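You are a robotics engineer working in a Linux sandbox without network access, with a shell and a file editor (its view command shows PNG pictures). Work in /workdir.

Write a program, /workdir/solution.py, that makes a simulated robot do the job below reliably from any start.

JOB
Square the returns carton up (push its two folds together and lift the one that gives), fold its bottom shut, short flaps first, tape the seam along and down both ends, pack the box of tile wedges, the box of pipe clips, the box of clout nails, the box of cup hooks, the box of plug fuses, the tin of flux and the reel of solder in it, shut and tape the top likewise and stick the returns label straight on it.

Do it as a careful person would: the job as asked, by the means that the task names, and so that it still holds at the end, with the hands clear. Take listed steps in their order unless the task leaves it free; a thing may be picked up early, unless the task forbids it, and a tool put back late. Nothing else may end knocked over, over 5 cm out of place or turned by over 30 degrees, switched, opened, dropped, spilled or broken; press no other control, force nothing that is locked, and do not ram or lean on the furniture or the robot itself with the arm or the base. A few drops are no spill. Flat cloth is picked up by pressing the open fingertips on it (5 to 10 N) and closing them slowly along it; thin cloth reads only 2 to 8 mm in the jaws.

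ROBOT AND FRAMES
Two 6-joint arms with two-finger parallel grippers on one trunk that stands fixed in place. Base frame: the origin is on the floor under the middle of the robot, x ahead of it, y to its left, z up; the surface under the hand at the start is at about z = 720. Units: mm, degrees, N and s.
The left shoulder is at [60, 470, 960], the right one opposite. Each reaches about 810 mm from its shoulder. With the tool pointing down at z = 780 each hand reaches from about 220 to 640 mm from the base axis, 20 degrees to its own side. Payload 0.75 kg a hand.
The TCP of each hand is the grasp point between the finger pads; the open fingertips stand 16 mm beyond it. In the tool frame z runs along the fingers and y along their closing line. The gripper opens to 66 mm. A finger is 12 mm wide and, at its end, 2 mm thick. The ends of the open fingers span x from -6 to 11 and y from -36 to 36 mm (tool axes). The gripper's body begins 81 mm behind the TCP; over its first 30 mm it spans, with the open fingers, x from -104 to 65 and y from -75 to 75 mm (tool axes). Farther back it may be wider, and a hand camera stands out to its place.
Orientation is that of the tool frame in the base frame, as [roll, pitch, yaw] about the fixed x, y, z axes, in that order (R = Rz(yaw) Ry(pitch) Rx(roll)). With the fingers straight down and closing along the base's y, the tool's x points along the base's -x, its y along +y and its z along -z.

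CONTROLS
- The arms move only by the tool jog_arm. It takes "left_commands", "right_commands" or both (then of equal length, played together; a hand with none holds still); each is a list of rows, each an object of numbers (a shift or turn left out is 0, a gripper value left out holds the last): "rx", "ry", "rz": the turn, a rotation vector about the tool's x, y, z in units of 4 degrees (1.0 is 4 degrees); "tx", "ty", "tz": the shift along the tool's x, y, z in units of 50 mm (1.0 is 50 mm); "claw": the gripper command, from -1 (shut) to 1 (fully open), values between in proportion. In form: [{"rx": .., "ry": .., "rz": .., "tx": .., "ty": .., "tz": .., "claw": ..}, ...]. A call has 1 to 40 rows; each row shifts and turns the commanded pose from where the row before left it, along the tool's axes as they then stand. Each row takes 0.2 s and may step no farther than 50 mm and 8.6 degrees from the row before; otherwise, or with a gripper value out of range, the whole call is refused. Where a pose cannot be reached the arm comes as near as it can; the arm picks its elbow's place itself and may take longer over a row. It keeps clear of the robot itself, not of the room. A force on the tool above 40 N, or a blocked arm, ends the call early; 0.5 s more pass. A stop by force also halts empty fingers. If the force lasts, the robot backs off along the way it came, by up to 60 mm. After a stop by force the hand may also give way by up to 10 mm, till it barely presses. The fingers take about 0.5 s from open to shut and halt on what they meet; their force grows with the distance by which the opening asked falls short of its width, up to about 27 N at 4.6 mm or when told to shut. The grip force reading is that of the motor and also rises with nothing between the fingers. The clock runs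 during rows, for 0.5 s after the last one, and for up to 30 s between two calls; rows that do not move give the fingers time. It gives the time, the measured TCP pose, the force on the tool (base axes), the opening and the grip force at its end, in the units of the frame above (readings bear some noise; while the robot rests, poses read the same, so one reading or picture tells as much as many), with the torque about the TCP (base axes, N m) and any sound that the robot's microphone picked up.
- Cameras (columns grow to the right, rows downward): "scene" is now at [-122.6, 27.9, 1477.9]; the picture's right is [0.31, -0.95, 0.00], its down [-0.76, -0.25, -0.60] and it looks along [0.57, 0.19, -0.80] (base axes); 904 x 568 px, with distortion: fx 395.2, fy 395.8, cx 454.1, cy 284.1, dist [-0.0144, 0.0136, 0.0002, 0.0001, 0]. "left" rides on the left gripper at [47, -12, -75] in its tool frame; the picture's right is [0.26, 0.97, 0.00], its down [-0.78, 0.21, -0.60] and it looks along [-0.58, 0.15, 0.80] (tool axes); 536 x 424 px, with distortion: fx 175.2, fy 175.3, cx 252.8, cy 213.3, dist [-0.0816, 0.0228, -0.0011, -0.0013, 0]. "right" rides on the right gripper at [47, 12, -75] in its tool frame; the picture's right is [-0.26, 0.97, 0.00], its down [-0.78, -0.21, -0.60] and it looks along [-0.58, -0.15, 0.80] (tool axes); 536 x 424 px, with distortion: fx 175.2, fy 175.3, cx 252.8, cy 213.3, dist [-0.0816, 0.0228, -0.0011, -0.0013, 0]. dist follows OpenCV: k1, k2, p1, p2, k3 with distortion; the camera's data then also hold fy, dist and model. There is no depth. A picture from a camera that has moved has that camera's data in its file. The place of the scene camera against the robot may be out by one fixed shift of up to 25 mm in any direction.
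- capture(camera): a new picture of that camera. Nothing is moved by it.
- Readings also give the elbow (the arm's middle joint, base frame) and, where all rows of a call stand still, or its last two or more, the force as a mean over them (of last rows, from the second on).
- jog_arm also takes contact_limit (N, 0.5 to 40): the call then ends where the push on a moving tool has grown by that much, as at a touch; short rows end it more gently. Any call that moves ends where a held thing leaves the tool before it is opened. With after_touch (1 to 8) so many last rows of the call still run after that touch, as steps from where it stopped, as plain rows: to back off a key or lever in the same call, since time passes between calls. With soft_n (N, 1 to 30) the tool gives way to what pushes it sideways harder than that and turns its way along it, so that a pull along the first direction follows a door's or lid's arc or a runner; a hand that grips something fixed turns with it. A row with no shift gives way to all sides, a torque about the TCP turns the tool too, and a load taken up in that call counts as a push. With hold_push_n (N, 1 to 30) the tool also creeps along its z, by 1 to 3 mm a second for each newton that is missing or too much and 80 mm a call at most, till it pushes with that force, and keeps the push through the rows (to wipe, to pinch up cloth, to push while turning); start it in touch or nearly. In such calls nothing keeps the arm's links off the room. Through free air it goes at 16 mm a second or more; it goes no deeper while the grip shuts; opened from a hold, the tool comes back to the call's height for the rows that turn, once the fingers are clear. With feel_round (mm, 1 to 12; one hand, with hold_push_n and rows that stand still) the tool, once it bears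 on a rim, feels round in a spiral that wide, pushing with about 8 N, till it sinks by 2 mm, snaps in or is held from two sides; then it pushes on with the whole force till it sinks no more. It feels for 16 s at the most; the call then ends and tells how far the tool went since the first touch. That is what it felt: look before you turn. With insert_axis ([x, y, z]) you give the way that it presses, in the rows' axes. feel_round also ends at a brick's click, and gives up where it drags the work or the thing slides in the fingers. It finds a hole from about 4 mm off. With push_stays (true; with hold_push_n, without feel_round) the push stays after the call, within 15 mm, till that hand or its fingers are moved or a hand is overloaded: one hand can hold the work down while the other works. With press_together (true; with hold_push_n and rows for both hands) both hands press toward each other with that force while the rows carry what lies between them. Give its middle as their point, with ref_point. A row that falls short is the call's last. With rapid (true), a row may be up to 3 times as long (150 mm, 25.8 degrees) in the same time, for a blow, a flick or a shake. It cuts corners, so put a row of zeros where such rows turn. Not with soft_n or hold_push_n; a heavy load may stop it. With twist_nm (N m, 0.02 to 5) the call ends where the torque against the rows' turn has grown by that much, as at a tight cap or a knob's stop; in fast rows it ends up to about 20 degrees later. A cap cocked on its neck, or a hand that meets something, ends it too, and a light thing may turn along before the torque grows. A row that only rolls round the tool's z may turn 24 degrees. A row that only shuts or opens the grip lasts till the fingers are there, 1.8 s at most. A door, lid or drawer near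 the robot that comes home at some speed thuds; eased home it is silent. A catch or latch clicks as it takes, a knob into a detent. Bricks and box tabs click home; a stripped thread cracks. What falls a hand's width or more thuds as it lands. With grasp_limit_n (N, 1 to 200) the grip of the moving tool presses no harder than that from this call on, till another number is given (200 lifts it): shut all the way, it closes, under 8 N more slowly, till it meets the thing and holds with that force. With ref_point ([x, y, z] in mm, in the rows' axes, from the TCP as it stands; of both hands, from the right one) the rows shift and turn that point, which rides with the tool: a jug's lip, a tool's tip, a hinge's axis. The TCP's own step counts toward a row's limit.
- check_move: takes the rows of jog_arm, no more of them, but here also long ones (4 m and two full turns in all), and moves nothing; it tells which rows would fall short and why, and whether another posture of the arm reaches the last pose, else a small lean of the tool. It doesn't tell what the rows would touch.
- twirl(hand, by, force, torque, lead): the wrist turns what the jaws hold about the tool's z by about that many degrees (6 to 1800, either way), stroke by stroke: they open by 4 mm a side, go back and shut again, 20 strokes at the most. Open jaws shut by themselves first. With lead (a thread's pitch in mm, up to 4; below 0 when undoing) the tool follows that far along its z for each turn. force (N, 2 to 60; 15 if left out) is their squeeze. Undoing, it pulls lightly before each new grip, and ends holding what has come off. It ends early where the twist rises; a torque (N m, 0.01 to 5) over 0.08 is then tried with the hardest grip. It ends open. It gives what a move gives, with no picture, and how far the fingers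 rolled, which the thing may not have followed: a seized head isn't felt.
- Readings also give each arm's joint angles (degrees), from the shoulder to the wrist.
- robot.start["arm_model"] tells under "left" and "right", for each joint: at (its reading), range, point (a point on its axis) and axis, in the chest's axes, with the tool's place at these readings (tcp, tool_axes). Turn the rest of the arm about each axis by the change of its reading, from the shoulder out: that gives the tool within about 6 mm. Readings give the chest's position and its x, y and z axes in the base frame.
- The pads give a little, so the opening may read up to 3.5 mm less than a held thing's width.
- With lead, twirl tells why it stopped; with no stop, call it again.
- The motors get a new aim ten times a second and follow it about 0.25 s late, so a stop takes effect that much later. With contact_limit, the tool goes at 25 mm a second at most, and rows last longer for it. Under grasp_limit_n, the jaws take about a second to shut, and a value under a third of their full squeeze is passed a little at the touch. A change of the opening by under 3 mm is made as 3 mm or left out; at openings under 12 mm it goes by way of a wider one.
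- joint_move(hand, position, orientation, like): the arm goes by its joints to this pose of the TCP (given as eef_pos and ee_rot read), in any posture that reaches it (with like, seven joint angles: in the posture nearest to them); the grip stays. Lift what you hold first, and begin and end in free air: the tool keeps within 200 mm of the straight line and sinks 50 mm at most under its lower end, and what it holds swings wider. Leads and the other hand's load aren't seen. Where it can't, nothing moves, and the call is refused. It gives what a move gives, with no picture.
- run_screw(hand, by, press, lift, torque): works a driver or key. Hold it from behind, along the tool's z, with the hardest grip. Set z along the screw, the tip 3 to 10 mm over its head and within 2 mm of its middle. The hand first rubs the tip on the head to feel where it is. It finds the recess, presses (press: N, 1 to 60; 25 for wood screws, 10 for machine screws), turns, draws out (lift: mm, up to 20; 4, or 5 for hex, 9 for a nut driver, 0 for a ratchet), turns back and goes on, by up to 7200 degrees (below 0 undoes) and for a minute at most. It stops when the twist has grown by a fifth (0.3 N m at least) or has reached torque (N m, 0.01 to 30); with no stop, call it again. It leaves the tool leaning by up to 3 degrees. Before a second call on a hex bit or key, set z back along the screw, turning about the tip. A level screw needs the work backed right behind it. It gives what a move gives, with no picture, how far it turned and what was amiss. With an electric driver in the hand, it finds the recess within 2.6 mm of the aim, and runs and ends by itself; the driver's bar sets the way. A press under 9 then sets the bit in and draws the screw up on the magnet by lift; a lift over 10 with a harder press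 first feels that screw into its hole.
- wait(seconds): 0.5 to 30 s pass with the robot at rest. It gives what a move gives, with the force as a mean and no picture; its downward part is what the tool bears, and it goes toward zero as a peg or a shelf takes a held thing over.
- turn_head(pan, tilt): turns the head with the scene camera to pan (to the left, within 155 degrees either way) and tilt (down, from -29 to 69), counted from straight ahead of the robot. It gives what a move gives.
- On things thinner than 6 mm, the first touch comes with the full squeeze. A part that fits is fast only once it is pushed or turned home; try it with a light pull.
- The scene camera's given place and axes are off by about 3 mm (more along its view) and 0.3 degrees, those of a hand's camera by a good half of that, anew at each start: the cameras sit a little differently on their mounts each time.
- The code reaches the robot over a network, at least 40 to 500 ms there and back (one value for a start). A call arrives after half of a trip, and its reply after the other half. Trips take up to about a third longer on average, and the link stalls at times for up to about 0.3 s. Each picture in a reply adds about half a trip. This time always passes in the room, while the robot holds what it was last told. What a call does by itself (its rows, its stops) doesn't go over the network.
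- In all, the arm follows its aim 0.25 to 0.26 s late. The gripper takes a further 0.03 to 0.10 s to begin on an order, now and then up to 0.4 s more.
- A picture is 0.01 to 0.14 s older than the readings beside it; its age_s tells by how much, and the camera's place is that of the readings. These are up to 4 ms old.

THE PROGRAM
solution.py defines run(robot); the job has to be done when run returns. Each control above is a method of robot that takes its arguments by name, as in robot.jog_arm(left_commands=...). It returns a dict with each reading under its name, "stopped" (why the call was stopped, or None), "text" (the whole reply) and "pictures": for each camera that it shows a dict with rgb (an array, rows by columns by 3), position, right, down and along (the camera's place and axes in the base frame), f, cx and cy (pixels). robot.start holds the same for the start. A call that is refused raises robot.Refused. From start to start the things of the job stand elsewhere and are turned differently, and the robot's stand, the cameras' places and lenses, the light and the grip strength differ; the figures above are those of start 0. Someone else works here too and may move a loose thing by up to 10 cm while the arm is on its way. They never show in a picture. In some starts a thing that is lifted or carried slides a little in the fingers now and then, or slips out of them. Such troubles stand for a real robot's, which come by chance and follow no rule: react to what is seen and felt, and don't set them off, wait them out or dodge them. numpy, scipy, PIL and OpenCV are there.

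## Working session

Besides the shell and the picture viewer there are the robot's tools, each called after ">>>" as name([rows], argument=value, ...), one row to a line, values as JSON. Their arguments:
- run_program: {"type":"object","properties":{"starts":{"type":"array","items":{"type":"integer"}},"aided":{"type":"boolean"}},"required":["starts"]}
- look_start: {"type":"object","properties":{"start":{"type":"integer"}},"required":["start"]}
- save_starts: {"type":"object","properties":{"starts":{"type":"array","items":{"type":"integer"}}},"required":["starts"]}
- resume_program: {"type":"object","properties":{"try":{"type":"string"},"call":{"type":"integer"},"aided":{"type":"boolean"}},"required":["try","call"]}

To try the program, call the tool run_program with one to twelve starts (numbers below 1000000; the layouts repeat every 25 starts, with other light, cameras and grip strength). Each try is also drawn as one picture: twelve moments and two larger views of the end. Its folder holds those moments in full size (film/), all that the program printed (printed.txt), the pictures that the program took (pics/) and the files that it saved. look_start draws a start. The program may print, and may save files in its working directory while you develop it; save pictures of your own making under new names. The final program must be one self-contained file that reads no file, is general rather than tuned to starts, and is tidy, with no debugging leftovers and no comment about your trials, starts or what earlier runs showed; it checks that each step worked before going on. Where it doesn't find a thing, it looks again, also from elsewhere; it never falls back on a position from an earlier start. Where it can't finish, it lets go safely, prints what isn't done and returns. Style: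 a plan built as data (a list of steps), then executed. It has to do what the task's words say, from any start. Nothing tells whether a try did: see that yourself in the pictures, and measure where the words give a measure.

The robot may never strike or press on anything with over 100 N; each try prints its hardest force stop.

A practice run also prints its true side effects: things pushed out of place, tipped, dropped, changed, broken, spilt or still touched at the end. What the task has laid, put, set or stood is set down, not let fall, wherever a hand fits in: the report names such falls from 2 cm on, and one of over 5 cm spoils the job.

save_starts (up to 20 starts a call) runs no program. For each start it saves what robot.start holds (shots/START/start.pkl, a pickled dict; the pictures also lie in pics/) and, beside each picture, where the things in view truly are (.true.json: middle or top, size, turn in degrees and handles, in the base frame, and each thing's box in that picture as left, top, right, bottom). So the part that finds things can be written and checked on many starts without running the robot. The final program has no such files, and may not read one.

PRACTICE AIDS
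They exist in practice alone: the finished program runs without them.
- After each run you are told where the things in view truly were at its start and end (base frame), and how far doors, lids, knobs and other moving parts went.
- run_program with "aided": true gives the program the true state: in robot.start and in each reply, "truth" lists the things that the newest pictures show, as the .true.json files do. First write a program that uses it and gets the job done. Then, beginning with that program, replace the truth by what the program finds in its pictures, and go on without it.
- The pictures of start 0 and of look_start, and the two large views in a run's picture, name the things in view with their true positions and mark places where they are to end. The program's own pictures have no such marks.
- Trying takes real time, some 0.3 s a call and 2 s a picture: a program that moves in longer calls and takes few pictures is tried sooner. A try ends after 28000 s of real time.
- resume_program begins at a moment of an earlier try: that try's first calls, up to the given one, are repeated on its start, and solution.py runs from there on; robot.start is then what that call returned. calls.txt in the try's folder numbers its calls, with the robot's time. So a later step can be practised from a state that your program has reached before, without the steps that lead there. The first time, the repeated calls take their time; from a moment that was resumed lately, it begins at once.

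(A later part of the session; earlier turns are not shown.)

```bash
cd /workdir; cat src/z_plan.py; grep -n -A3 "put_back" runs/129_start304/log.txt | head -30 | cut -c1-140; grep -h -c "topple" runs/129_start*/log.txt | tr '\n' ' '
```

```text
# ---------------------------------------------------------------- the plan

Step = namedtuple('Step', 'words act check tries', defaults=(5,))
PLAN = [
    Step('find the things', survey, check_survey, 3),
    Step('clear the working room', clear_table, check_cleared, 10),
    Step('lay the flat carton where it can open', lay_out, check_laid_out),
    Step('square the carton up', square, check_square),
    Step('stand it bottom up', stand, partial(check_site, number=0)),
    Step('fold the bottom shut', fold_bottom, check_flaps),
    Step('tape the bottom', tape, check_tape, 9),
    Step('turn the carton over', turn_over, partial(check_site, number=1)),
    *(Step(f'pack the {row[0]}', partial(pack, number=i), partial(check_packed, number=i), 8) for i, row in enumerate(WARES)),
    Step('slide the carton clear of the robot', partial(keep_site, number=2), partial(check_site, number=2)),
    Step('fold the top shut', fold_top, check_flaps),
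    Step('tape the top', tape, check_tape, 9),
    Step('stick the label on', stick_label, check_label),
    Step('press the label down', press_label, check_label_straight, 2),
    Step('leave the tape gun in its place', settle_gun, check_gun),
]


def back_out(bench, side):
    """Takes a hand out of touch: straight up if it has or had the gun, else back the way it came."""
    arm = bench.arms[side]
    with_gun = arm.load is GUN_LOAD
    if arm.held and arm.width < arm.held.width - 8:
        arm.held.thing.near = arm.pose.p
        arm.held.thing.upset |= not with_gun and arm.pose.p[2] > TABLE + 110
        arm.load, arm.held = NO_LOAD, None
    if not arm.held and arm.load is not LABEL_LOAD and arm.opening == SHUT and arm.width > 1.5:
        bench.grip(**{side: min(arm.width + 16, OPEN)})
    apart = np.array([np.abs(q - arm.aim).sum() for q in arm.trail or [arm.aim]])
    trail = arm.trail[:1 + np.argmax(apart < apart.min() + 3)]
    if with_gun:
        bench.move(10, right=arm.goal.shifted(max(0, 1000 - arm.goal.p[2], 40) * Z))
    elif len(trail) > 1:
        bench.follow(14, **{side: [Knot(q) for q in trail[::-1]]})


def recover(bench):
    """Gets both hands free and empty after something has gone wrong."""
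    for side in sorted(SIDES[::-1], key=lambda side: bench.arms[side].held is not None) * 3:
        with suppress(Trouble, bench.robot.Refused):
            back_out(bench, side)
            if bench.arms[side].held:
                put_back(bench, side)
            bench.rest(side)


def carry_out(bench, step):
    """Does a step and checks it, again if need be. Tells whether it worked."""
    for _ in range(step.tries):
        try:
            step.act(bench)
            step.check(bench)
            return True
        except (Trouble, bench.robot.Refused) as trouble:
            print(f'{step.words}: {trouble}')
            recover(bench)
    return False


def lower(bench, side):
    """Sets what a hand holds down on the nearest free spot of the table."""
    arm = bench.arms[side]
    thing, tool, home, width, _ = arm.held
    for shift in sorted(family(range(-150, 151, 30), range(-150, 151, 30), (0,)), key=norm)[1:]:
        footprint = joined(*(ground(box, 5) for box in thing.blocks(home.shifted(shift))))
        inside = np.all((footprint.centres[:, :2] > bench.low) & (footprint.centres[:, :2] < bench.high))
        if inside and gap_to_blocks(footprint, bench.obstacles()) > 0:
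            arm.held = Held(thing, tool.shifted(shift), home.shifted(shift), width)
            with suppress(OutOfReach):
                return put_back(bench, side)


def give_up(bench):
    """Lets go of whatever a hand still has, low over where it came from, and takes the hands clear."""
    recover(bench)
    with suppress(Trouble, bench.robot.Refused):
        if bench.right.load is LABEL_LOAD:
            return_label(bench)
        for side, arm in bench.arms.items():
            if arm.held:
                lower(bench, side)
    recover(bench)


def run(robot):
    bench = Bench(robot)
    for number, step in enumerate(PLAN):
        if not carry_out(bench, step):
            give_up(bench)
            print('Not done:', '; '.join(later.words for later in PLAN[number:]))
            return
    print('The job is done.')
285:239 put_back R 381,-393,756 e 1,-1,1 r0 F -2,0,-1 w22
286:240 put_back R 380,-393,750 e 0,0,0 r0 F -1,1,-2 w22
287:241 put_back R 380,-393,746 e -1,0,1 r0 F -1,0,-1 w22
288:242 put_back R 379,-393,741 e -1,-1,1 r0 F -3,0,0 w22
289:243 put_back R 379,-393,740 e -1,-1,0 r0 F -2,-1,2 w22
290-244 grip R 380,-394,740 e 0,-1,0 r0 F -3,-1,6 w50
291:245 put_back R 374,-397,816 e 1,0,-1 r0 F 2,0,-3 w50
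292-246 travel R 310,-472,1051 e 2,0,-2 r0 F 0,0,-3 w50
293-   [247s] C 414,11,856 y165 t90 bbf=90 btf=-0 bw=92 lbf=90 rbf=91
294-   carton 378,-69,163 -> 384,-71,165  q0.86
0 0 0 0 0 0 0 0 0 0 
```

```bash
cd /workdir; cat src/[a-z]_*.py > solution.py; python3 -c "
import runpy; G=runpy.run_path('solution.py'); print(len(G['PLAN']), 'Dev' in G)"; python3 -m pyflakes solution.py 2>&1 | head; grep -nE "open\(|pickle|truth|INJECT|DEV|TODO|start [0-9]|run [0-9]" solution.py | head; awk 'length>135' solution.py | wc -l; wc -l solution.py; cp solution.py old/solution_run130.py
```

```text
21 False
python3.13: No module named pyflakes
0
3029 solution.py
```

>>> run_program(starts=[305,306,307,308,309,310,311,312,313,315,316,317])

```text
start 305: the program ran to its end; ended at 1297 s after 462 calls; force stops 0; side effects: none; picture: runs/130_start305/film.png
truly, at the start (base frame, mm): returns carton middle [400.0, -37.0, 722.0], turned -97.0 degrees; box of tile wedges middle [615.0, 43.0, 738.0], turned -129.0 degrees; returns carton inside top [356.0, -32.0, 808.0], turned -97.0 degrees; box of pipe clips middle [320.0, 167.0, 737.0], turned -139.0 degrees; box of clout nails middle [586.0, 309.0, 736.0], turned 122.0 degrees; box of cup hooks middle [317.0, 308.0, 734.0], turned -72.0 degrees; box of plug fuses middle [472.0, 145.0, 731.0], turned 38.0 degrees; tin of flux middle [469.0, 294.0, 737.0], turned 11.0 degrees; reel of solder middle [569.0, 188.0, 734.0], turned 49.0 degrees; returns label middle [695.0, -368.0, 795.0], turned -98.0 degrees; returns carton front bottom flap middle [307.0, -26.0, 722.0], turned to 0.0 degrees (shut 90.0, open 0.0); returns carton back bottom flap middle [286.0, -194.0, 732.0], turned to 0.0 degrees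 (shut 90.0, open 0.0); returns carton left bottom flap middle [315.0, 9.0, 729.0], turned to 0.0 degrees (shut 90.0, open 0.0); returns carton back wall middle [379.0, -206.0, 732.0], turned to 178.0 degrees (shut 90.0, open 0.0); returns carton left wall middle [404.0, -2.0, 729.0], turned to 2.0 degrees (shut 90.0, open 0.0); returns carton front top flap middle [493.0, -49.0, 722.0], turned to 0.0 degrees (shut 90.0, open 0.0)
truly, at the end (base frame, mm): returns carton middle [448.0, 20.0, 772.0], turned -28.0 degrees; box of tile wedges middle [413.0, -120.0, 752.0], turned 159.0 degrees; box of pipe clips middle [492.0, -51.0, 744.0], turned 152.0 degrees; box of plug fuses middle [463.0, -108.0, 747.0], turned -22.0 degrees; tin of flux middle [414.0, -76.0, 749.0], turned -33.0 degrees; reel of solder middle [428.0, -17.0, 767.0], turned 60.0 degrees; returns label middle [695.0, -368.0, 795.0], turned -98.0 degrees; red tape gun middle [469.0, -490.0, 749.0], turned 8.0 degrees; returns carton back top flap middle [371.0, -135.0, 866.0], turned to 0.4 degrees (shut 90.0, open 0.0); returns carton back wall middle [370.0, -136.0, 772.0], turned to 92.3 degrees (shut 90.0, open 0.0)
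truly, parts that move: returns carton front bottom flap turns from 90 (shut) to 0 (open) degrees: 0 at the start, -1.5 to 90.3 on the way, 90 at the end; returns carton back bottom flap turns from 90 (shut) to 0 (open) degrees: 0 at the start, -3.8 to 90.3 on the way, 90 at the end; returns carton left bottom flap turns from 90 (shut) to 0 (open) degrees: 0 at the start, 0 to 146.4 on the way, 89.8 at the end; returns carton back wall turns from 90 (shut) to 0 (open) degrees: 178 at the start, 45 to 178 on the way, 92.3 at the end; returns carton left wall turns from 90 (shut) to 0 (open) degrees: 2 at the start, 2 to 135 on the way, 87.7 at the end; returns carton front top flap turns from 90 (shut) to 0 (open) degrees: 0 at the start, -1.5 to 0.3 on the way, -1.4 at the end; returns carton back top flap turns from 90 (shut) to 0 (open) degrees: 0 at the start, -1.7 to 1.9 on the way, 0.4 at the end; returns carton left top flap turns from 90 (shut) to 0 (open) degrees: 0 at the start, 0 to 133.4 on the way, 80.8 at the end
pack the box of tile wedges: the box of tile wedges is nowhere to be seen
pack the box of tile wedges: the grip has missed the box of tile wedges
pack the box of tile wedges: the box of tile wedges is not where it was
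pack the box of tile wedges: the grip has missed the box of tile wedges
fold the top shut: a flap does not go down
fold the top shut: the carton does not look as it should
fold the top shut: the carton does not look as it should
fold the top shut: the carton does not look as it should
fold the top shut: the carton does not look as it should
Not done: fold the top shut; tape the top; stick the label on; press the label down; leave the tape gun in its place

start 306: the program ran to its end; ended at 1506 s after 493 calls; force stops 0; side effects: none; picture: runs/130_start306/film.png
truly, at the start (base frame, mm): returns carton middle [345.0, -13.0, 722.0], turned -77.0 degrees; box of tile wedges middle [584.0, 88.0, 738.0], turned -154.0 degrees; returns carton inside top [302.0, -23.0, 808.0], turned -77.0 degrees; box of pipe clips middle [259.0, 320.0, 737.0], turned 113.0 degrees; box of clout nails middle [599.0, 366.0, 736.0], turned -23.0 degrees; box of cup hooks middle [328.0, 235.0, 734.0], turned 177.0 degrees; box of plug fuses middle [609.0, 182.0, 731.0], turned -41.0 degrees; tin of flux middle [491.0, 168.0, 737.0], turned -167.0 degrees; reel of solder middle [365.0, 347.0, 734.0], turned -87.0 degrees; returns label middle [641.0, -264.0, 795.0], turned -83.0 degrees; returns carton back wall middle [383.0, -179.0, 732.0], turned to 178.0 degrees (shut 90.0, open 0.0); returns carton left wall middle [337.0, 21.0, 729.0], turned to 2.0 degrees (shut 90.0, open 0.0); returns carton front bottom flap middle [254.0, -34.0, 722.0], turned to 0.0 degrees (shut 90.0, open 0.0); returns carton left bottom flap middle [250.0, 1.0, 729.0], turned to 0.0 degrees (shut 90.0, open 0.0); returns carton back bottom flap middle [291.0, -200.0, 732.0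], turned to 0.0 degrees (shut 90.0, open 0.0); returns carton front top flap middle [437.0, 7.0, 722.0], turned to 0.0 degrees (shut 90.0, open 0.0)
truly, at the end (base frame, mm): returns carton middle [443.0, 20.0, 772.0], turned -28.0 degrees; reel of solder middle [427.0, -24.0, 767.0], turned -90.0 degrees; returns label middle [385.0, -93.0, 825.0], turned -118.0 degrees; red tape gun middle [427.0, -425.0, 749.0], turned 13.0 degrees; returns carton back wall middle [368.0, -137.0, 772.0], turned to 92.3 degrees (shut 90.0, open 0.0); returns carton back top flap middle [388.0, -99.0, 823.0], turned to 89.9 degrees (shut 90.0, open 0.0)
truly, parts that move: returns carton back wall turns from 90 (shut) to 0 (open) degrees: 178 at the start, 45 to 178 on the way, 92.3 at the end; returns carton left wall turns from 90 (shut) to 0 (open) degrees: 2 at the start, 2 to 135 on the way, 87.7 at the end; returns carton front bottom flap turns from 90 (shut) to 0 (open) degrees: 0 at the start, -1.4 to 90.3 on the way, 90 at the end; returns carton left bottom flap turns from 90 (shut) to 0 (open) degrees: 0 at the start, 0 to 150.6 on the way, 89.7 at the end; returns carton back bottom flap turns from 90 (shut) to 0 (open) degrees: 0 at the start, -4.4 to 90.3 on the way, 90 at the end; returns carton front top flap turns from 90 (shut) to 0 (open) degrees: 0 at the start, -0.4 to 90.4 on the way, 90.2 at the end; returns carton left top flap turns from 90 (shut) to 0 (open) degrees: 0 at the start, 0 to 158.4 on the way, 96.6 at the end; returns carton back top flap turns from 90 (shut) to 0 (open) degrees: 0 at the start, -0.5 to 90.3 on the way, 89.9 at the end
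tape the top: the tape does not cover the seam
The job is done.

start 307: the program ran to its end; ended at 1365 s after 478 calls; force stops 0; side effects: none; picture: runs/130_start307/film.png
truly, at the start (base frame, mm): returns carton middle [390.0, -75.0, 722.0], turned -90.0 degrees; box of tile wedges middle [391.0, 173.0, 738.0], turned -16.0 degrees; returns carton inside top [345.0, -75.0, 808.0], turned -90.0 degrees; box of pipe clips middle [247.0, 144.0, 737.0], turned -10.0 degrees; box of clout nails middle [556.0, 247.0, 736.0], turned 45.0 degrees; box of cup hooks middle [244.0, 295.0, 734.0], turned -54.0 degrees; box of plug fuses middle [572.0, -89.0, 731.0], turned -177.0 degrees; tin of flux middle [621.0, 72.0, 737.0], turned -66.0 degrees; reel of solder middle [452.0, 312.0, 734.0], turned -78.0 degrees; returns label middle [615.0, -395.0, 795.0], turned -90.0 degrees; returns carton front bottom flap middle [296.0, -75.0, 722.0], turned to 0.0 degrees (shut 90.0, open 0.0); returns carton back bottom flap middle [296.0, -245.0, 732.0], turned to 0.0 degrees (shut 90.0, open 0.0); returns carton left bottom flap middle [300.0, -40.0, 729.0], turned to 0.0 degrees (shut 90.0, open 0.0); returns carton back wall middle [390.0, -245.0, 732.0], turned to 178.0 degrees (shut 90.0, open 0.0); returns carton left wall middle [390.0, -40.0, 729.0], turned to 2.0 degrees (shut 90.0, open 0.0); returns carton front top flap middle [484.0, -75.0, 722.0], turned to 0.0 degrees (shut 90.0, open 0.0)
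truly, at the end (base frame, mm): returns carton middle [456.0, 21.0, 772.0], turned -28.0 degrees; reel of solder middle [432.0, -25.0, 772.0], turned -79.0 degrees; returns label middle [403.0, -99.0, 825.0], turned -117.0 degrees; red tape gun middle [427.0, -523.0, 749.0], turned 7.0 degrees; returns carton back wall middle [380.0, -136.0, 772.0], turned to 92.2 degrees (shut 90.0, open 0.0); returns carton back top flap middle [400.0, -97.0, 823.0], turned to 90.1 degrees (shut 90.0, open 0.0)
truly, parts that move: returns carton front bottom flap turns from 90 (shut) to 0 (open) degrees: 0 at the start, -1.5 to 90.3 on the way, 90 at the end; returns carton back bottom flap turns from 90 (shut) to 0 (open) degrees: 0 at the start, -3.6 to 90.3 on the way, 90 at the end; returns carton left bottom flap turns from 90 (shut) to 0 (open) degrees: 0 at the start, 0 to 143.3 on the way, 89.7 at the end; returns carton back wall turns from 90 (shut) to 0 (open) degrees: 178 at the start, 45 to 178 on the way, 92.2 at the end; returns carton left wall turns from 90 (shut) to 0 (open) degrees: 2 at the start, 2 to 135 on the way, 87.8 at the end; returns carton front top flap turns from 90 (shut) to 0 (open) degrees: 0 at the start, -0.1 to 90.4 on the way, 90.2 at the end; returns carton back top flap turns from 90 (shut) to 0 (open) degrees: 0 at the start, -0.1 to 90.3 on the way, 90.1 at the end; returns carton left top flap turns from 90 (shut) to 0 (open) degrees: 0 at the start, 0 to 157.9 on the way, 96.3 at the end
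pack the box of clout nails: stopped in row 4 (left hand): the held thing left the tool; the commanded pose is now the measured one
The job is done.

start 308: the program ran to its end; ended at 1659 s after 571 calls; force stops 0; side effects: none; picture: runs/130_start308/film.png
truly, at the start (base frame, mm): box of tile wedges middle [443.0, 284.0, 738.0], turned -164.0 degrees; returns carton inside top [328.0, -97.0, 808.0], turned -91.0 degrees; box of pipe clips middle [435.0, 168.0, 737.0], turned -147.0 degrees; box of clout nails middle [336.0, 195.0, 736.0], turned -84.0 degrees; box of cup hooks middle [266.0, 287.0, 734.0], turned 89.0 degrees; box of plug fuses middle [567.0, -187.0, 731.0], turned 175.0 degrees; tin of flux middle [539.0, 73.0, 737.0], turned 153.0 degrees; reel of solder middle [558.0, -84.0, 734.0], turned -64.0 degrees; returns label middle [670.0, -415.0, 795.0], turned -82.0 degrees; returns carton left bottom flap middle [283.0, -61.0, 729.0], turned to 0.0 degrees (shut 90.0, open 0.0); returns carton front bottom flap middle [278.0, -96.0, 722.0], turned to 0.0 degrees (shut 90.0, open 0.0); returns carton left wall middle [373.0, -62.0, 729.0], turned to 2.0 degrees (shut 90.0, open 0.0); returns carton back bottom flap middle [276.0, -266.0, 732.0], turned to 0.0 degrees (shut 90.0, open 0.0); returns carton back wall middle [370.0, -267.0, 732.0], turned to 178.0 degrees (shut 90.0, open 0.0); returns carton left top flap middle [463.0, -64.0, 729.0], turned to 0.0 degrees (shut 90.0, open 0.0); returns carton front top flap middle [466.0, -99.0, 722.0], turned to 0.0 degrees (shut 90.0, open 0.0)
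truly, at the end (base frame, mm): returns carton middle [453.0, 18.0, 772.0], turned -28.0 degrees; returns label middle [397.0, -99.0, 825.0], turned -118.0 degrees; red tape gun middle [394.0, -516.0, 749.0], turned -7.0 degrees; returns carton back wall middle [367.0, -132.0, 772.0], turned to 88.4 degrees (shut 90.0, open 0.0); returns carton back top flap middle [387.0, -94.0, 823.0], turned to 90.1 degrees (shut 90.0, open 0.0)
truly, parts that move: returns carton left bottom flap turns from 90 (shut) to 0 (open) degrees: 0 at the start, 0 to 147.5 on the way, 89.7 at the end; returns carton front bottom flap turns from 90 (shut) to 0 (open) degrees: 0 at the start, -1.5 to 90.3 on the way, 90 at the end; returns carton left wall turns from 90 (shut) to 0 (open) degrees: 2 at the start, 2 to 134.8 on the way, 91.6 at the end; returns carton back bottom flap turns from 90 (shut) to 0 (open) degrees: 0 at the start, -3.8 to 90.3 on the way, 90 at the end; returns carton back wall turns from 90 (shut) to 0 (open) degrees: 178 at the start, 45.2 to 178 on the way, 88.4 at the end; returns carton left top flap turns from 90 (shut) to 0 (open) degrees: 0 at the start, 0 to 154 on the way, 93.9 at the end; returns carton front top flap turns from 90 (shut) to 0 (open) degrees: 0 at the start, -0.1 to 90.8 on the way, 90.2 at the end; returns carton back top flap turns from 90 (shut) to 0 (open) degrees: 0 at the start, 0 to 90.4 on the way, 90.1 at the end
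tape the bottom: the tape has not come on to the top
tape the bottom: stopped in row 9 (right hand): the held thing left the tool; the commanded pose is now the measured one
pack the reel of solder: stopped in row 18 (right hand): the held thing left the tool; the commanded pose is now the measured one
The job is done.

start 309: the program ran to its end; ended at 1352 s after 433 calls; force stops 0; side effects: none; picture: runs/130_start309/film.png
truly, at the start (base frame, mm): returns carton middle [361.0, -6.0, 722.0], turned -98.0 degrees; box of tile wedges middle [408.0, 237.0, 738.0], turned -137.0 degrees; returns carton inside top [317.0, 0.0, 808.0], turned -98.0 degrees; box of pipe clips middle [299.0, 252.0, 737.0], turned -57.0 degrees; box of clout nails middle [656.0, 333.0, 736.0], turned -6.0 degrees; box of cup hooks middle [319.0, 357.0, 734.0], turned -81.0 degrees; box of plug fuses middle [549.0, 282.0, 731.0], turned 19.0 degrees; tin of flux middle [631.0, 163.0, 737.0], turned -97.0 degrees; reel of solder middle [519.0, 387.0, 734.0], turned 105.0 degrees; returns label middle [714.0, -248.0, 795.0], turned -80.0 degrees; returns carton front bottom flap middle [268.0, 7.0, 722.0], turned to 0.0 degrees (shut 90.0, open 0.0); returns carton left bottom flap middle [277.0, 41.0, 729.0], turned to 0.0 degrees (shut 90.0, open 0.0); returns carton back bottom flap middle [245.0, -161.0, 732.0], turned to 0.0 degrees (shut 90.0, open 0.0); returns carton left wall middle [366.0, 29.0, 729.0], turned to 2.0 degrees (shut 90.0, open 0.0); returns carton back wall middle [338.0, -174.0, 732.0], turned to 178.0 degrees (shut 90.0, open 0.0); returns carton front top flap middle [454.0, -19.0, 722.0], turned to 0.0 degrees (shut 90.0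, open 0.0)
truly, at the end (base frame, mm): returns carton middle [447.0, 19.0, 772.0], turned -28.0 degrees; reel of solder middle [429.0, -25.0, 767.0], turned 86.0 degrees; returns label middle [390.0, -96.0, 825.0], turned -118.0 degrees; red tape gun middle [464.0, -422.0, 749.0], turned -2.0 degrees; returns carton back wall middle [371.0, -138.0, 772.0], turned to 92.3 degrees (shut 90.0, open 0.0); returns carton back top flap middle [392.0, -100.0, 823.0], turned to 90.1 degrees (shut 90.0, open 0.0)
truly, parts that move: returns carton front bottom flap turns from 90 (shut) to 0 (open) degrees: 0 at the start, -1.5 to 90.4 on the way, 90 at the end; returns carton left bottom flap turns from 90 (shut) to 0 (open) degrees: 0 at the start, 0 to 145.4 on the way, 89.7 at the end; returns carton back bottom flap turns from 90 (shut) to 0 (open) degrees: 0 at the start, -5.7 to 90.3 on the way, 90 at the end; returns carton left wall turns from 90 (shut) to 0 (open) degrees: 2 at the start, 2 to 135 on the way, 87.7 at the end; returns carton back wall turns from 90 (shut) to 0 (open) degrees: 178 at the start, 45 to 178 on the way, 92.3 at the end; returns carton front top flap turns from 90 (shut) to 0 (open) degrees: 0 at the start, 0 to 90.5 on the way, 90.2 at the end; returns carton back top flap turns from 90 (shut) to 0 (open) degrees: 0 at the start, -0.1 to 90.4 on the way, 90.1 at the end; returns carton left top flap turns from 90 (shut) to 0 (open) degrees: 0 at the start, 0 to 161.6 on the way, 98.7 at the end
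pack the box of cup hooks: the box of cup hooks is not where it was
The job is done.

start 310: the program ran to its end; ended at 1332 s after 460 calls; force stops 0; side effects: none; picture: runs/130_start310/film.png
truly, at the start (base frame, mm): returns carton middle [338.0, -8.0, 722.0], turned -86.0 degrees; box of tile wedges middle [307.0, 243.0, 738.0], turned -95.0 degrees; returns carton inside top [294.0, -11.0, 808.0], turned -86.0 degrees; box of pipe clips middle [432.0, 203.0, 737.0], turned 48.0 degrees; box of clout nails middle [536.0, 195.0, 736.0], turned -7.0 degrees; box of cup hooks middle [483.0, 313.0, 734.0], turned 109.0 degrees; box of plug fuses middle [530.0, 86.0, 731.0], turned -154.0 degrees; tin of flux middle [564.0, 305.0, 737.0], turned -2.0 degrees; reel of solder middle [528.0, -105.0, 734.0], turned -30.0 degrees; returns label middle [668.0, -308.0, 795.0], turned -93.0 degrees; returns carton front bottom flap middle [245.0, -14.0, 722.0], turned to 0.0 degrees (shut 90.0, open 0.0); returns carton left bottom flap middle [246.0, 22.0, 729.0], turned to 0.0 degrees (shut 90.0, open 0.0); returns carton back bottom flap middle [256.0, -183.0, 732.0], turned to 0.0 degrees (shut 90.0, open 0.0); returns carton left wall middle [336.0, 27.0, 729.0], turned to 2.0 degrees (shut 90.0, open 0.0); returns carton back wall middle [349.0, -177.0, 732.0], turned to 178.0 degrees (shut 90.0, open 0.0); returns carton front top flap middle [432.0, -2.0, 722.0], turned to 0.0 degrees (shut 90.0, open 0.0)
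truly, at the end (base frame, mm): returns carton middle [450.0, 21.0, 772.0], turned -28.0 degrees; tin of flux middle [394.0, -101.0, 774.0], turned -3.0 degrees; returns label middle [399.0, -97.0, 825.0], turned -118.0 degrees; red tape gun middle [438.0, -478.0, 749.0], turned 18.0 degrees; returns carton back wall middle [375.0, -136.0, 772.0], turned to 92.2 degrees (shut 90.0, open 0.0); returns carton back top flap middle [395.0, -98.0, 823.0], turned to 90.0 degrees (shut 90.0, open 0.0)
truly, parts that move: returns carton front bottom flap turns from 90 (shut) to 0 (open) degrees: 0 at the start, -1.5 to 90.3 on the way, 90 at the end; returns carton left bottom flap turns from 90 (shut) to 0 (open) degrees: 0 at the start, 0 to 149 on the way, 89.7 at the end; returns carton back bottom flap turns from 90 (shut) to 0 (open) degrees: 0 at the start, -3.9 to 90.3 on the way, 90 at the end; returns carton left wall turns from 90 (shut) to 0 (open) degrees: 2 at the start, 2 to 135 on the way, 87.8 at the end; returns carton back wall turns from 90 (shut) to 0 (open) degrees: 178 at the start, 45 to 178 on the way, 92.2 at the end; returns carton front top flap turns from 90 (shut) to 0 (open) degrees: 0 at the start, -0.1 to 90.4 on the way, 90.2 at the end; returns carton left top flap turns from 90 (shut) to 0 (open) degrees: 0 at the start, 0 to 155.5 on the way, 94.9 at the end; returns carton back top flap turns from 90 (shut) to 0 (open) degrees: 0 at the start, -0.6 to 90.3 on the way, 90 at the end
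clear the working room: the reel of solder is not where it was
The job is done.

start 311: the program ran to its end; ended at 1321 s after 421 calls; force stops 0; side effects: none; picture: runs/130_start311/film.png
truly, at the start (base frame, mm): returns carton middle [390.0, 25.0, 722.0], turned -90.0 degrees; box of tile wedges middle [380.0, 254.0, 738.0], turned 63.0 degrees; returns carton inside top [345.0, 25.0, 808.0], turned -90.0 degrees; box of pipe clips middle [248.0, 321.0, 737.0], turned -22.0 degrees; box of clout nails middle [630.0, 210.0, 736.0], turned -164.0 degrees; box of cup hooks middle [412.0, 352.0, 734.0], turned 86.0 degrees; box of plug fuses middle [451.0, 235.0, 731.0], turned -90.0 degrees; tin of flux middle [520.0, 316.0, 737.0], turned 109.0 degrees; reel of solder middle [331.0, 413.0, 734.0], turned -147.0 degrees; returns label middle [615.0, -295.0, 795.0], turned -90.0 degrees; returns carton front bottom flap middle [296.0, 25.0, 722.0], turned to 0.0 degrees (shut 90.0, open 0.0); returns carton left bottom flap middle [300.0, 60.0, 729.0], turned to 0.0 degrees (shut 90.0, open 0.0); returns carton back bottom flap middle [296.0, -145.0, 732.0], turned to 0.0 degrees (shut 90.0, open 0.0); returns carton left wall middle [390.0, 60.0, 729.0], turned to 2.0 degrees (shut 90.0, open 0.0); returns carton back wall middle [390.0, -145.0, 732.0], turned to 178.0 degrees (shut 90.0, open 0.0); returns carton left top flap middle [480.0, 60.0, 729.0], turned to 0.0 degrees (shut 90.0, open 0.0)
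truly, at the end (base frame, mm): returns carton middle [453.0, 23.0, 772.0], turned -28.0 degrees; reel of solder middle [433.0, -23.0, 767.0], turned -168.0 degrees; returns label middle [396.0, -97.0, 825.0], turned -117.0 degrees; red tape gun middle [430.0, -423.0, 749.0], turned 4.0 degrees; returns carton back wall middle [378.0, -134.0, 772.0], turned to 92.3 degrees (shut 90.0, open 0.0)
truly, parts that move: returns carton front bottom flap turns from 90 (shut) to 0 (open) degrees: 0 at the start, -1.5 to 90.3 on the way, 90 at the end; returns carton left bottom flap turns from 90 (shut) to 0 (open) degrees: 0 at the start, 0 to 143.7 on the way, 89.7 at the end; returns carton back bottom flap turns from 90 (shut) to 0 (open) degrees: 0 at the start, -5 to 90.3 on the way, 90 at the end; returns carton left wall turns from 90 (shut) to 0 (open) degrees: 2 at the start, 2 to 135 on the way, 87.7 at the end; returns carton back wall turns from 90 (shut) to 0 (open) degrees: 178 at the start, 45 to 178 on the way, 92.3 at the end; returns carton left top flap turns from 90 (shut) to 0 (open) degrees: 0 at the start, 0 to 157.8 on the way, 96.3 at the end; returns carton front top flap turns from 90 (shut) to 0 (open) degrees: 0 at the start, 0 to 90.4 on the way, 90.2 at the end; returns carton back top flap turns from 90 (shut) to 0 (open) degrees: 0 at the start, -0.5 to 90.3 on the way, 90.1 at the end
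The job is done.

start 312: the program ran to its end; ended at 1413 s after 462 calls; force stops 0; side effects: none; picture: runs/130_start312/film.png
truly, at the start (base frame, mm): returns carton middle [422.0, 46.0, 722.0], turned -93.0 degrees; box of tile wedges middle [459.0, 268.0, 738.0], turned -73.0 degrees; returns carton inside top [377.0, 49.0, 808.0], turned -93.0 degrees; box of pipe clips middle [554.0, 226.0, 737.0], turned -12.0 degrees; box of clout nails middle [416.0, 372.0, 736.0], turned -121.0 degrees; box of cup hooks middle [324.0, 243.0, 734.0], turned 69.0 degrees; box of plug fuses middle [665.0, 193.0, 731.0], turned 44.0 degrees; tin of flux middle [569.0, 326.0, 737.0], turned -125.0 degrees; reel of solder middle [660.0, 293.0, 734.0], turned 88.0 degrees; returns label middle [693.0, -279.0, 795.0], turned -55.0 degrees; returns carton back bottom flap middle [318.0, -118.0, 732.0], turned to 0.0 degrees (shut 90.0, open 0.0); returns carton front bottom flap middle [328.0, 52.0, 722.0], turned to 0.0 degrees (shut 90.0, open 0.0); returns carton left bottom flap middle [334.0, 86.0, 729.0], turned to 0.0 degrees (shut 90.0, open 0.0); returns carton back wall middle [412.0, -124.0, 732.0], turned to 178.0 degrees (shut 90.0, open 0.0); returns carton left wall middle [424.0, 81.0, 729.0], turned to 2.0 degrees (shut 90.0, open 0.0); returns carton back top flap middle [505.0, -129.0, 732.0], turned to 0.0 degrees (shut 90.0, open 0.0)
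truly, at the end (base frame, mm): returns carton middle [450.0, 23.0, 772.0], turned -28.0 degrees; reel of solder middle [434.0, -24.0, 767.0], turned 75.0 degrees; returns label middle [395.0, -93.0, 825.0], turned -117.0 degrees; red tape gun middle [452.0, -339.0, 749.0], turned -3.0 degrees; returns carton back wall middle [375.0, -134.0, 772.0], turned to 92.3 degrees (shut 90.0, open 0.0); returns carton back top flap middle [395.0, -96.0, 823.0], turned to 90.1 degrees (shut 90.0, open 0.0)
truly, parts that move: returns carton back bottom flap turns from 90 (shut) to 0 (open) degrees: 0 at the start, -4.5 to 90.3 on the way, 90 at the end; returns carton front bottom flap turns from 90 (shut) to 0 (open) degrees: 0 at the start, -1.5 to 90.3 on the way, 90 at the end; returns carton left bottom flap turns from 90 (shut) to 0 (open) degrees: 0 at the start, 0 to 145.5 on the way, 89.7 at the end; returns carton back wall turns from 90 (shut) to 0 (open) degrees: 178 at the start, 45 to 178 on the way, 92.3 at the end; returns carton left wall turns from 90 (shut) to 0 (open) degrees: 2 at the start, 2 to 135 on the way, 87.7 at the end; returns carton back top flap turns from 90 (shut) to 0 (open) degrees: 0 at the start, -0.4 to 90.3 on the way, 90.1 at the end; returns carton left top flap turns from 90 (shut) to 0 (open) degrees: 0 at the start, 0 to 154.9 on the way, 94.4 at the end; returns carton front top flap turns from 90 (shut) to 0 (open) degrees: 0 at the start, 0 to 90.4 on the way, 90.2 at the end
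The job is done.

start 313: the program ran to its end; ended at 1441 s after 486 calls; force stops 0; side effects: none; picture: runs/130_start313/film.png
truly, at the start (base frame, mm): box of tile wedges middle [274.0, 129.0, 738.0], turned 123.0 degrees; returns carton inside top [377.0, -82.0, 808.0], turned -105.0 degrees; box of pipe clips middle [385.0, 271.0, 737.0], turned -141.0 degrees; box of clout nails middle [612.0, 283.0, 736.0], turned -97.0 degrees; box of cup hooks middle [255.0, 258.0, 734.0], turned 52.0 degrees; box of plug fuses middle [516.0, 266.0, 731.0], turned 97.0 degrees; tin of flux middle [373.0, 170.0, 737.0], turned 97.0 degrees; reel of solder middle [620.0, -99.0, 734.0], turned -152.0 degrees; returns label middle [621.0, -388.0, 795.0], turned -91.0 degrees; returns carton left bottom flap middle [342.0, -36.0, 729.0], turned to 0.0 degrees (shut 90.0, open 0.0); returns carton front bottom flap middle [329.0, -69.0, 722.0], turned to 0.0 degrees (shut 90.0, open 0.0); returns carton left wall middle [429.0, -60.0, 729.0], turned to 2.0 degrees (shut 90.0, open 0.0); returns carton back bottom flap middle [285.0, -233.0, 732.0], turned to 0.0 degrees (shut 90.0, open 0.0); returns carton back wall middle [376.0, -258.0, 732.0], turned to 178.0 degrees (shut 90.0, open 0.0); returns carton left top flap middle [516.0, -83.0, 729.0], turned to 0.0 degrees (shut 90.0, open 0.0); returns carton front top flap middle [511.0, -118.0, 722.0], turned to 0.0 degrees (shut 90.0, open 0.0)
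truly, at the end (base frame, mm): returns carton middle [453.0, 25.0, 772.0], turned -27.0 degrees; tin of flux middle [398.0, -97.0, 774.0], turned 138.0 degrees; reel of solder middle [434.0, -23.0, 767.0], turned 162.0 degrees; returns label middle [397.0, -94.0, 825.0], turned -117.0 degrees; red tape gun middle [483.0, -545.0, 749.0], turned -1.0 degrees; returns carton back wall middle [378.0, -131.0, 772.0], turned to 91.6 degrees (shut 90.0, open 0.0); returns carton back top flap middle [397.0, -93.0, 823.0], turned to 90.1 degrees (shut 90.0, open 0.0)
truly, parts that move: returns carton left bottom flap turns from 90 (shut) to 0 (open) degrees: 0 at the start, 0 to 144.8 on the way, 89.7 at the end; returns carton front bottom flap turns from 90 (shut) to 0 (open) degrees: 0 at the start, -1.5 to 90.3 on the way, 90 at the end; returns carton left wall turns from 90 (shut) to 0 (open) degrees: 2 at the start, 2 to 135 on the way, 88.4 at the end; returns carton back bottom flap turns from 90 (shut) to 0 (open) degrees: 0 at the start, -7.5 to 90.4 on the way, 90 at the end; returns carton back wall turns from 90 (shut) to 0 (open) degrees: 178 at the start, 45 to 178 on the way, 91.6 at the end; returns carton left top flap turns from 90 (shut) to 0 (open) degrees: 0 at the start, 0 to 150.3 on the way, 91.6 at the end; returns carton front top flap turns from 90 (shut) to 0 (open) degrees: 0 at the start, 0 to 90.4 on the way, 90.2 at the end; returns carton back top flap turns from 90 (shut) to 0 (open) degrees: 0 at the start, -0.3 to 90.3 on the way, 90.1 at the end
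square the carton up: the right hand has lost the fold
pack the box of tile wedges: the tin of flux is not where it was
The job is done.

start 315: the program ran to its end; ended at 1466 s after 468 calls; force stops 0; side effects: none; picture: runs/130_start315/film.png
truly, at the start (base frame, mm): returns carton middle [419.0, -93.0, 722.0], turned -83.0 degrees; box of tile wedges middle [451.0, 180.0, 738.0], turned -92.0 degrees; returns carton inside top [375.0, -99.0, 808.0], turned -83.0 degrees; box of pipe clips middle [295.0, 149.0, 737.0], turned 84.0 degrees; box of clout nails middle [360.0, 250.0, 736.0], turned -52.0 degrees; box of cup hooks middle [540.0, 240.0, 734.0], turned -95.0 degrees; box of plug fuses middle [493.0, 84.0, 731.0], turned -50.0 degrees; tin of flux middle [600.0, 119.0, 737.0], turned 157.0 degrees; reel of solder middle [648.0, -125.0, 734.0], turned 95.0 degrees; returns label middle [666.0, -359.0, 795.0], turned -75.0 degrees; returns carton back wall middle [439.0, -262.0, 732.0], turned to 178.0 degrees (shut 90.0, open 0.0); returns carton back bottom flap middle [346.0, -273.0, 732.0], turned to 0.0 degrees (shut 90.0, open 0.0); returns carton back top flap middle [532.0, -251.0, 732.0], turned to 0.0 degrees (shut 90.0, open 0.0); returns carton front bottom flap middle [326.0, -104.0, 722.0], turned to 0.0 degrees (shut 90.0, open 0.0); returns carton left wall middle [415.0, -59.0, 729.0], turned to 2.0 degrees (shut 90.0, open 0.0); returns carton left bottom flap middle [326.0, -69.0, 729.0], turned to 0.0 degrees (shut 90.0, open 0.0)
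truly, at the end (base frame, mm): returns carton middle [454.0, 23.0, 772.0], turned -27.0 degrees; tin of flux middle [406.0, -99.0, 774.0], turned 162.0 degrees; returns label middle [398.0, -92.0, 825.0], turned -116.0 degrees; red tape gun middle [485.0, -547.0, 749.0], turned 4.0 degrees; returns carton back wall middle [381.0, -134.0, 772.0], turned to 92.3 degrees (shut 90.0, open 0.0); returns carton back top flap middle [401.0, -96.0, 823.0], turned to 90.0 degrees (shut 90.0, open 0.0)
truly, parts that move: returns carton back wall turns from 90 (shut) to 0 (open) degrees: 178 at the start, 45.3 to 178 on the way, 92.3 at the end; returns carton back bottom flap turns from 90 (shut) to 0 (open) degrees: 0 at the start, -5 to 90.3 on the way, 90 at the end; returns carton back top flap turns from 90 (shut) to 0 (open) degrees: 0 at the start, 0 to 90.3 on the way, 90 at the end; returns carton front bottom flap turns from 90 (shut) to 0 (open) degrees: 0 at the start, -1.5 to 90.3 on the way, 90 at the end; returns carton left wall turns from 90 (shut) to 0 (open) degrees: 2 at the start, 2 to 134.7 on the way, 87.7 at the end; returns carton left bottom flap turns from 90 (shut) to 0 (open) degrees: 0 at the start, 0 to 147.3 on the way, 89.7 at the end; returns carton left top flap turns from 90 (shut) to 0 (open) degrees: 0 at the start, 0 to 158 on the way, 96.4 at the end; returns carton front top flap turns from 90 (shut) to 0 (open) degrees: 0 at the start, 0 to 90.4 on the way, 90.2 at the end
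pack the box of tile wedges: the box of tile wedges is not where it was
The job is done.

start 316: the program ran to its end; ended at 1413 s after 492 calls; force stops 0; side effects: none; picture: runs/130_start316/film.png
truly, at the start (base frame, mm): box of tile wedges middle [465.0, 189.0, 738.0], turned 95.0 degrees; returns carton inside top [440.0, -3.0, 808.0], turned -103.0 degrees; box of pipe clips middle [465.0, 290.0, 737.0], turned 89.0 degrees; box of clout nails middle [584.0, 360.0, 736.0], turned -86.0 degrees; box of cup hooks middle [390.0, 379.0, 734.0], turned -78.0 degrees; box of plug fuses middle [669.0, 128.0, 731.0], turned 16.0 degrees; tin of flux middle [565.0, 212.0, 737.0], turned 63.0 degrees; reel of solder middle [665.0, 318.0, 734.0], turned 141.0 degrees; returns label middle [688.0, -267.0, 795.0], turned -99.0 degrees; returns carton front bottom flap middle [392.0, 8.0, 722.0], turned to 0.0 degrees (shut 90.0, open 0.0); returns carton left bottom flap middle [403.0, 41.0, 729.0], turned to 0.0 degrees (shut 90.0, open 0.0); returns carton back bottom flap middle [355.0, -158.0, 732.0], turned to 0.0 degrees (shut 90.0, open 0.0); returns carton right bottom flap middle [351.0, -193.0, 725.0], turned to -0.0 degrees (shut 90.0, open 0.0); returns carton left wall middle [491.0, 21.0, 729.0], turned to 2.0 degrees (shut 90.0, open 0.0); returns carton back wall middle [447.0, -179.0, 732.0], turned to 178.0 degrees (shut 90.0, open 0.0); returns carton front top flap middle [575.0, -33.0, 722.0], turned to 0.0 degrees (shut 90.0, open 0.0)
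truly, at the end (base frame, mm): returns carton middle [450.0, 25.0, 772.0], turned -28.0 degrees; reel of solder middle [434.0, -18.0, 767.0], turned 125.0 degrees; returns label middle [385.0, -88.0, 825.0], turned -118.0 degrees; returns carton back wall middle [375.0, -132.0, 772.0], turned to 92.3 degrees (shut 90.0, open 0.0); red tape gun middle [613.0, -431.0, 749.0], turned -4.0 degrees
truly, parts that move: returns carton front bottom flap turns from 90 (shut) to 0 (open) degrees: 0 at the start, -1.5 to 90.3 on the way, 90 at the end; returns carton left bottom flap turns from 90 (shut) to 0 (open) degrees: 0 at the start, 0 to 144.7 on the way, 89.7 at the end; returns carton back bottom flap turns from 90 (shut) to 0 (open) degrees: 0 at the start, -3.4 to 90.3 on the way, 90 at the end; returns carton right bottom flap turns from 90 (shut) to 0 (open) degrees: -0 at the start, -0 to 149.9 on the way, 89.8 at the end; returns carton left wall turns from 90 (shut) to 0 (open) degrees: 2 at the start, 2 to 135 on the way, 87.7 at the end; returns carton back wall turns from 90 (shut) to 0 (open) degrees: 178 at the start, 45 to 178 on the way, 92.3 at the end; returns carton front top flap turns from 90 (shut) to 0 (open) degrees: 0 at the start, 0 to 90.4 on the way, 90.2 at the end; returns carton left top flap turns from 90 (shut) to 0 (open) degrees: 0 at the start, -0.1 to 156 on the way, 95.2 at the end
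pack the box of tile wedges: the box of tile wedges is not where it was
pack the box of cup hooks: stopped in row 5 (left hand): the held thing left the tool; the commanded pose is now the measured one
The job is done.

start 317: the program ran to its end; ended at 1423 s after 478 calls; force stops 0; side effects: none; picture: runs/130_start317/film.png
truly, at the start (base frame, mm): returns carton middle [393.0, 6.0, 722.0], turned -85.0 degrees; box of tile wedges middle [541.0, 310.0, 738.0], turned 14.0 degrees; returns carton inside top [349.0, 2.0, 808.0], turned -85.0 degrees; box of pipe clips middle [304.0, 206.0, 737.0], turned 12.0 degrees; box of clout nails middle [447.0, 200.0, 736.0], turned -147.0 degrees; box of cup hooks middle [313.0, 322.0, 734.0], turned 59.0 degrees; box of plug fuses middle [615.0, 91.0, 731.0], turned -62.0 degrees; tin of flux middle [546.0, 208.0, 737.0], turned 135.0 degrees; reel of solder middle [663.0, 191.0, 734.0], turned -93.0 degrees; returns label middle [654.0, -297.0, 795.0], turned -85.0 degrees; returns carton front bottom flap middle [300.0, -2.0, 722.0], turned to 0.0 degrees (shut 90.0, open 0.0); returns carton left bottom flap middle [300.0, 33.0, 729.0], turned to 0.0 degrees (shut 90.0, open 0.0); returns carton back bottom flap middle [314.0, -172.0, 732.0], turned to 0.0 degrees (shut 90.0, open 0.0); returns carton left wall middle [390.0, 41.0, 729.0], turned to 2.0 degrees (shut 90.0, open 0.0); returns carton back wall middle [407.0, -164.0, 732.0], turned to 178.0 degrees (shut 90.0, open 0.0); returns carton front top flap middle [487.0, 13.0, 722.0], turned to 0.0 degrees (shut 90.0, open 0.0)
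truly, at the end (base frame, mm): returns carton middle [450.0, 13.0, 772.0], turned -27.0 degrees; reel of solder middle [431.0, -29.0, 767.0], turned -85.0 degrees; returns label middle [391.0, -104.0, 825.0], turned -118.0 degrees; red tape gun middle [557.0, -484.0, 749.0], turned 3.0 degrees; returns carton back wall middle [376.0, -144.0, 772.0], turned to 92.3 degrees (shut 90.0, open 0.0); returns carton back top flap middle [396.0, -106.0, 823.0], turned to 89.9 degrees (shut 90.0, open 0.0)
truly, parts that move: returns carton front bottom flap turns from 90 (shut) to 0 (open) degrees: 0 at the start, -1.5 to 90.3 on the way, 90 at the end; returns carton left bottom flap turns from 90 (shut) to 0 (open) degrees: 0 at the start, 0 to 149.6 on the way, 89.7 at the end; returns carton back bottom flap turns from 90 (shut) to 0 (open) degrees: 0 at the start, -6 to 90.3 on the way, 90 at the end; returns carton left wall turns from 90 (shut) to 0 (open) degrees: 2 at the start, 2 to 135 on the way, 87.7 at the end; returns carton back wall turns from 90 (shut) to 0 (open) degrees: 178 at the start, 45 to 178 on the way, 92.3 at the end; returns carton front top flap turns from 90 (shut) to 0 (open) degrees: 0 at the start, -0.1 to 90.4 on the way, 90.2 at the end; returns carton left top flap turns from 90 (shut) to 0 (open) degrees: 0 at the start, 0 to 159.3 on the way, 97.3 at the end; returns carton back top flap turns from 90 (shut) to 0 (open) degrees: 0 at the start, -0.9 to 90.4 on the way, 89.9 at the end
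tape the top: the tape does not cover the seam
The job is done.
```

```bash
cd /workdir; cat w/vf.py; cat w/vg.py; python3 w/vf.py 130 306 307 308 309 310 311; cp w/m.jpg w/v1.jpg; python3 w/vf.py 130 312 313 315 316 317; cp w/m.jpg w/v2.jpg
```

```text
# vf.py RUN starts.. : proof pictures of final-build runs -> w/m.jpg
import sys,glob,json,os,cv2,numpy as np
def load(f):
    d=json.load(open(f[:-4]+'.json')); d['f_']=f; d['n']=int(os.path.basename(f)[:3]); d['cam']=f[:-4].split('_')[-1]; return d
def zoom(d,P,width,px):
    p=np.array(d['position']); R=np.array([d['right'],d['down'],d['along']]); P=np.array(P,float)
    a=(P-p)/np.linalg.norm(P-p); r=np.cross(a,[0,0,1]); r/=np.linalg.norm(r); dn=np.cross(a,r); t=np.linspace(-width/2,width/2,px)
    L=((P+t[None,:,None]*r+t[:,None,None]*dn)-p)@R.T
    fx=d.get('f') or d['fx']; K=np.array([[fx,0,d['cx']],[0,d.get('fy',fx),d['cy']],[0,0,1]])
    uv=cv2.projectPoints(L.reshape(-1,3),np.zeros(3),np.zeros(3),K,np.array(d['dist'],float))[0].reshape(px,px,2).astype(np.float32)
    im=cv2.remap(cv2.imread(d['f_']),uv[...,0],uv[...,1],cv2.INTER_CUBIC); im=(255*np.clip(im/np.percentile(im,99),0,1)**0.8).astype(np.uint8); return im
rows=[]; px=212
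for s in sys.argv[2:]:
    D=[load(f) for f in sorted(glob.glob(f'/workdir/runs/{sys.argv[1]}_start{s}/pics/*.png'))]
    def aimed(d,P):
        v=np.array(P)-d['position']; return v@d['along']/np.linalg.norm(v)>0.93 and np.linalg.norm(v)<330 and v[0]<-30
    iso=[i for i in range(30,len(D)-1) if D[i]['cam']=='right' and D[i-1]['cam']=='scene' and D[i+1]['cam']=='scene']
    lastleft=max(i for i,d in enumerate(D) if d['cam']=='left')
    bot=[i for i in iso if i<lastleft and aimed(D[i],(504,-97,880))][-1]; top=[i for i in iso if i>lastleft and aimed(D[i],(518,-111,795))][-1]
    hand=[i for i in range(bot+1,top) if D[i]['cam']!='scene']; guns=[i for i in hand if D[i]['position'][1]<-300]
    pk=[i for i in hand if i not in guns][-1]; pk=next(i for i in range(pk,top) if D[i]['cam']=='scene'); last=max(i for i,d in enumerate(D) if d['cam']=='scene')
    row=[(bot-1,(380,-62,860),330),(bot,(504,-97,870),220),(bot+2,(345,-25,800),330),(pk,(350,-25,800),330),(top,(518,-111,785),220),(last,(410,-55,790),330)]
    ims=[zoom(D[i],P,w,px) for i,P,w in row]
    for im,(i,_,_) in zip(ims,row): cv2.putText(im,f"{s}:{D[i]['n']}{D[i]['cam'][0]}",(3,14),0,0.5,(0,255,255),1)
    rows.append(np.hstack(ims))
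cv2.imwrite('/workdir/w/m.jpg',np.vstack(rows),[1,92])
exec(open('/workdir/w/vf.py').read().split('rows=[]')[0])
ims=[]; fin=[]
for s in sys.argv[2:]:
    D=[load(f) for f in sorted(glob.glob(f'/workdir/runs/{sys.argv[1]}_start{s}/pics/*.png'))]
    sc=[d for d in D if d['cam']=='scene']; trip=[i for i in range(len(D)-2) if all(D[i+k]['cam']=='scene' for k in range(3)) and D[i+2]['n']-D[i]['n']==2]
    d=D[trip[-2]] if 0 else None
    lastleft=max(i for i,d in enumerate(D) if d['cam']=='left'); d=D[next(i for i in trip if i>lastleft and D[i]['n']>D[lastleft]['n']+15)]
    im=zoom(d,(412,-55,790),300,212); cv2.putText(im,f"{s}:{d['n']}",(3,14),0,0.5,(0,255,255),1); ims.append(im)
    im=cv2.resize(cv2.imread(sc[-1]['f_'])[130:400,210:690],(424,238)); im=(255*(im/255.)**0.75).astype(np.uint8); cv2.putText(im,s,(3,14),0,0.5,(0,255,255),1); fin.append(im)
cv2.imwrite('/workdir/w/m.jpg',np.vstack([np.hstack(ims[i:i+6]) for i in (0,6)]+[np.hstack(fin[i:i+3]) for i in (0,3,6,9)]),[1,90])
```

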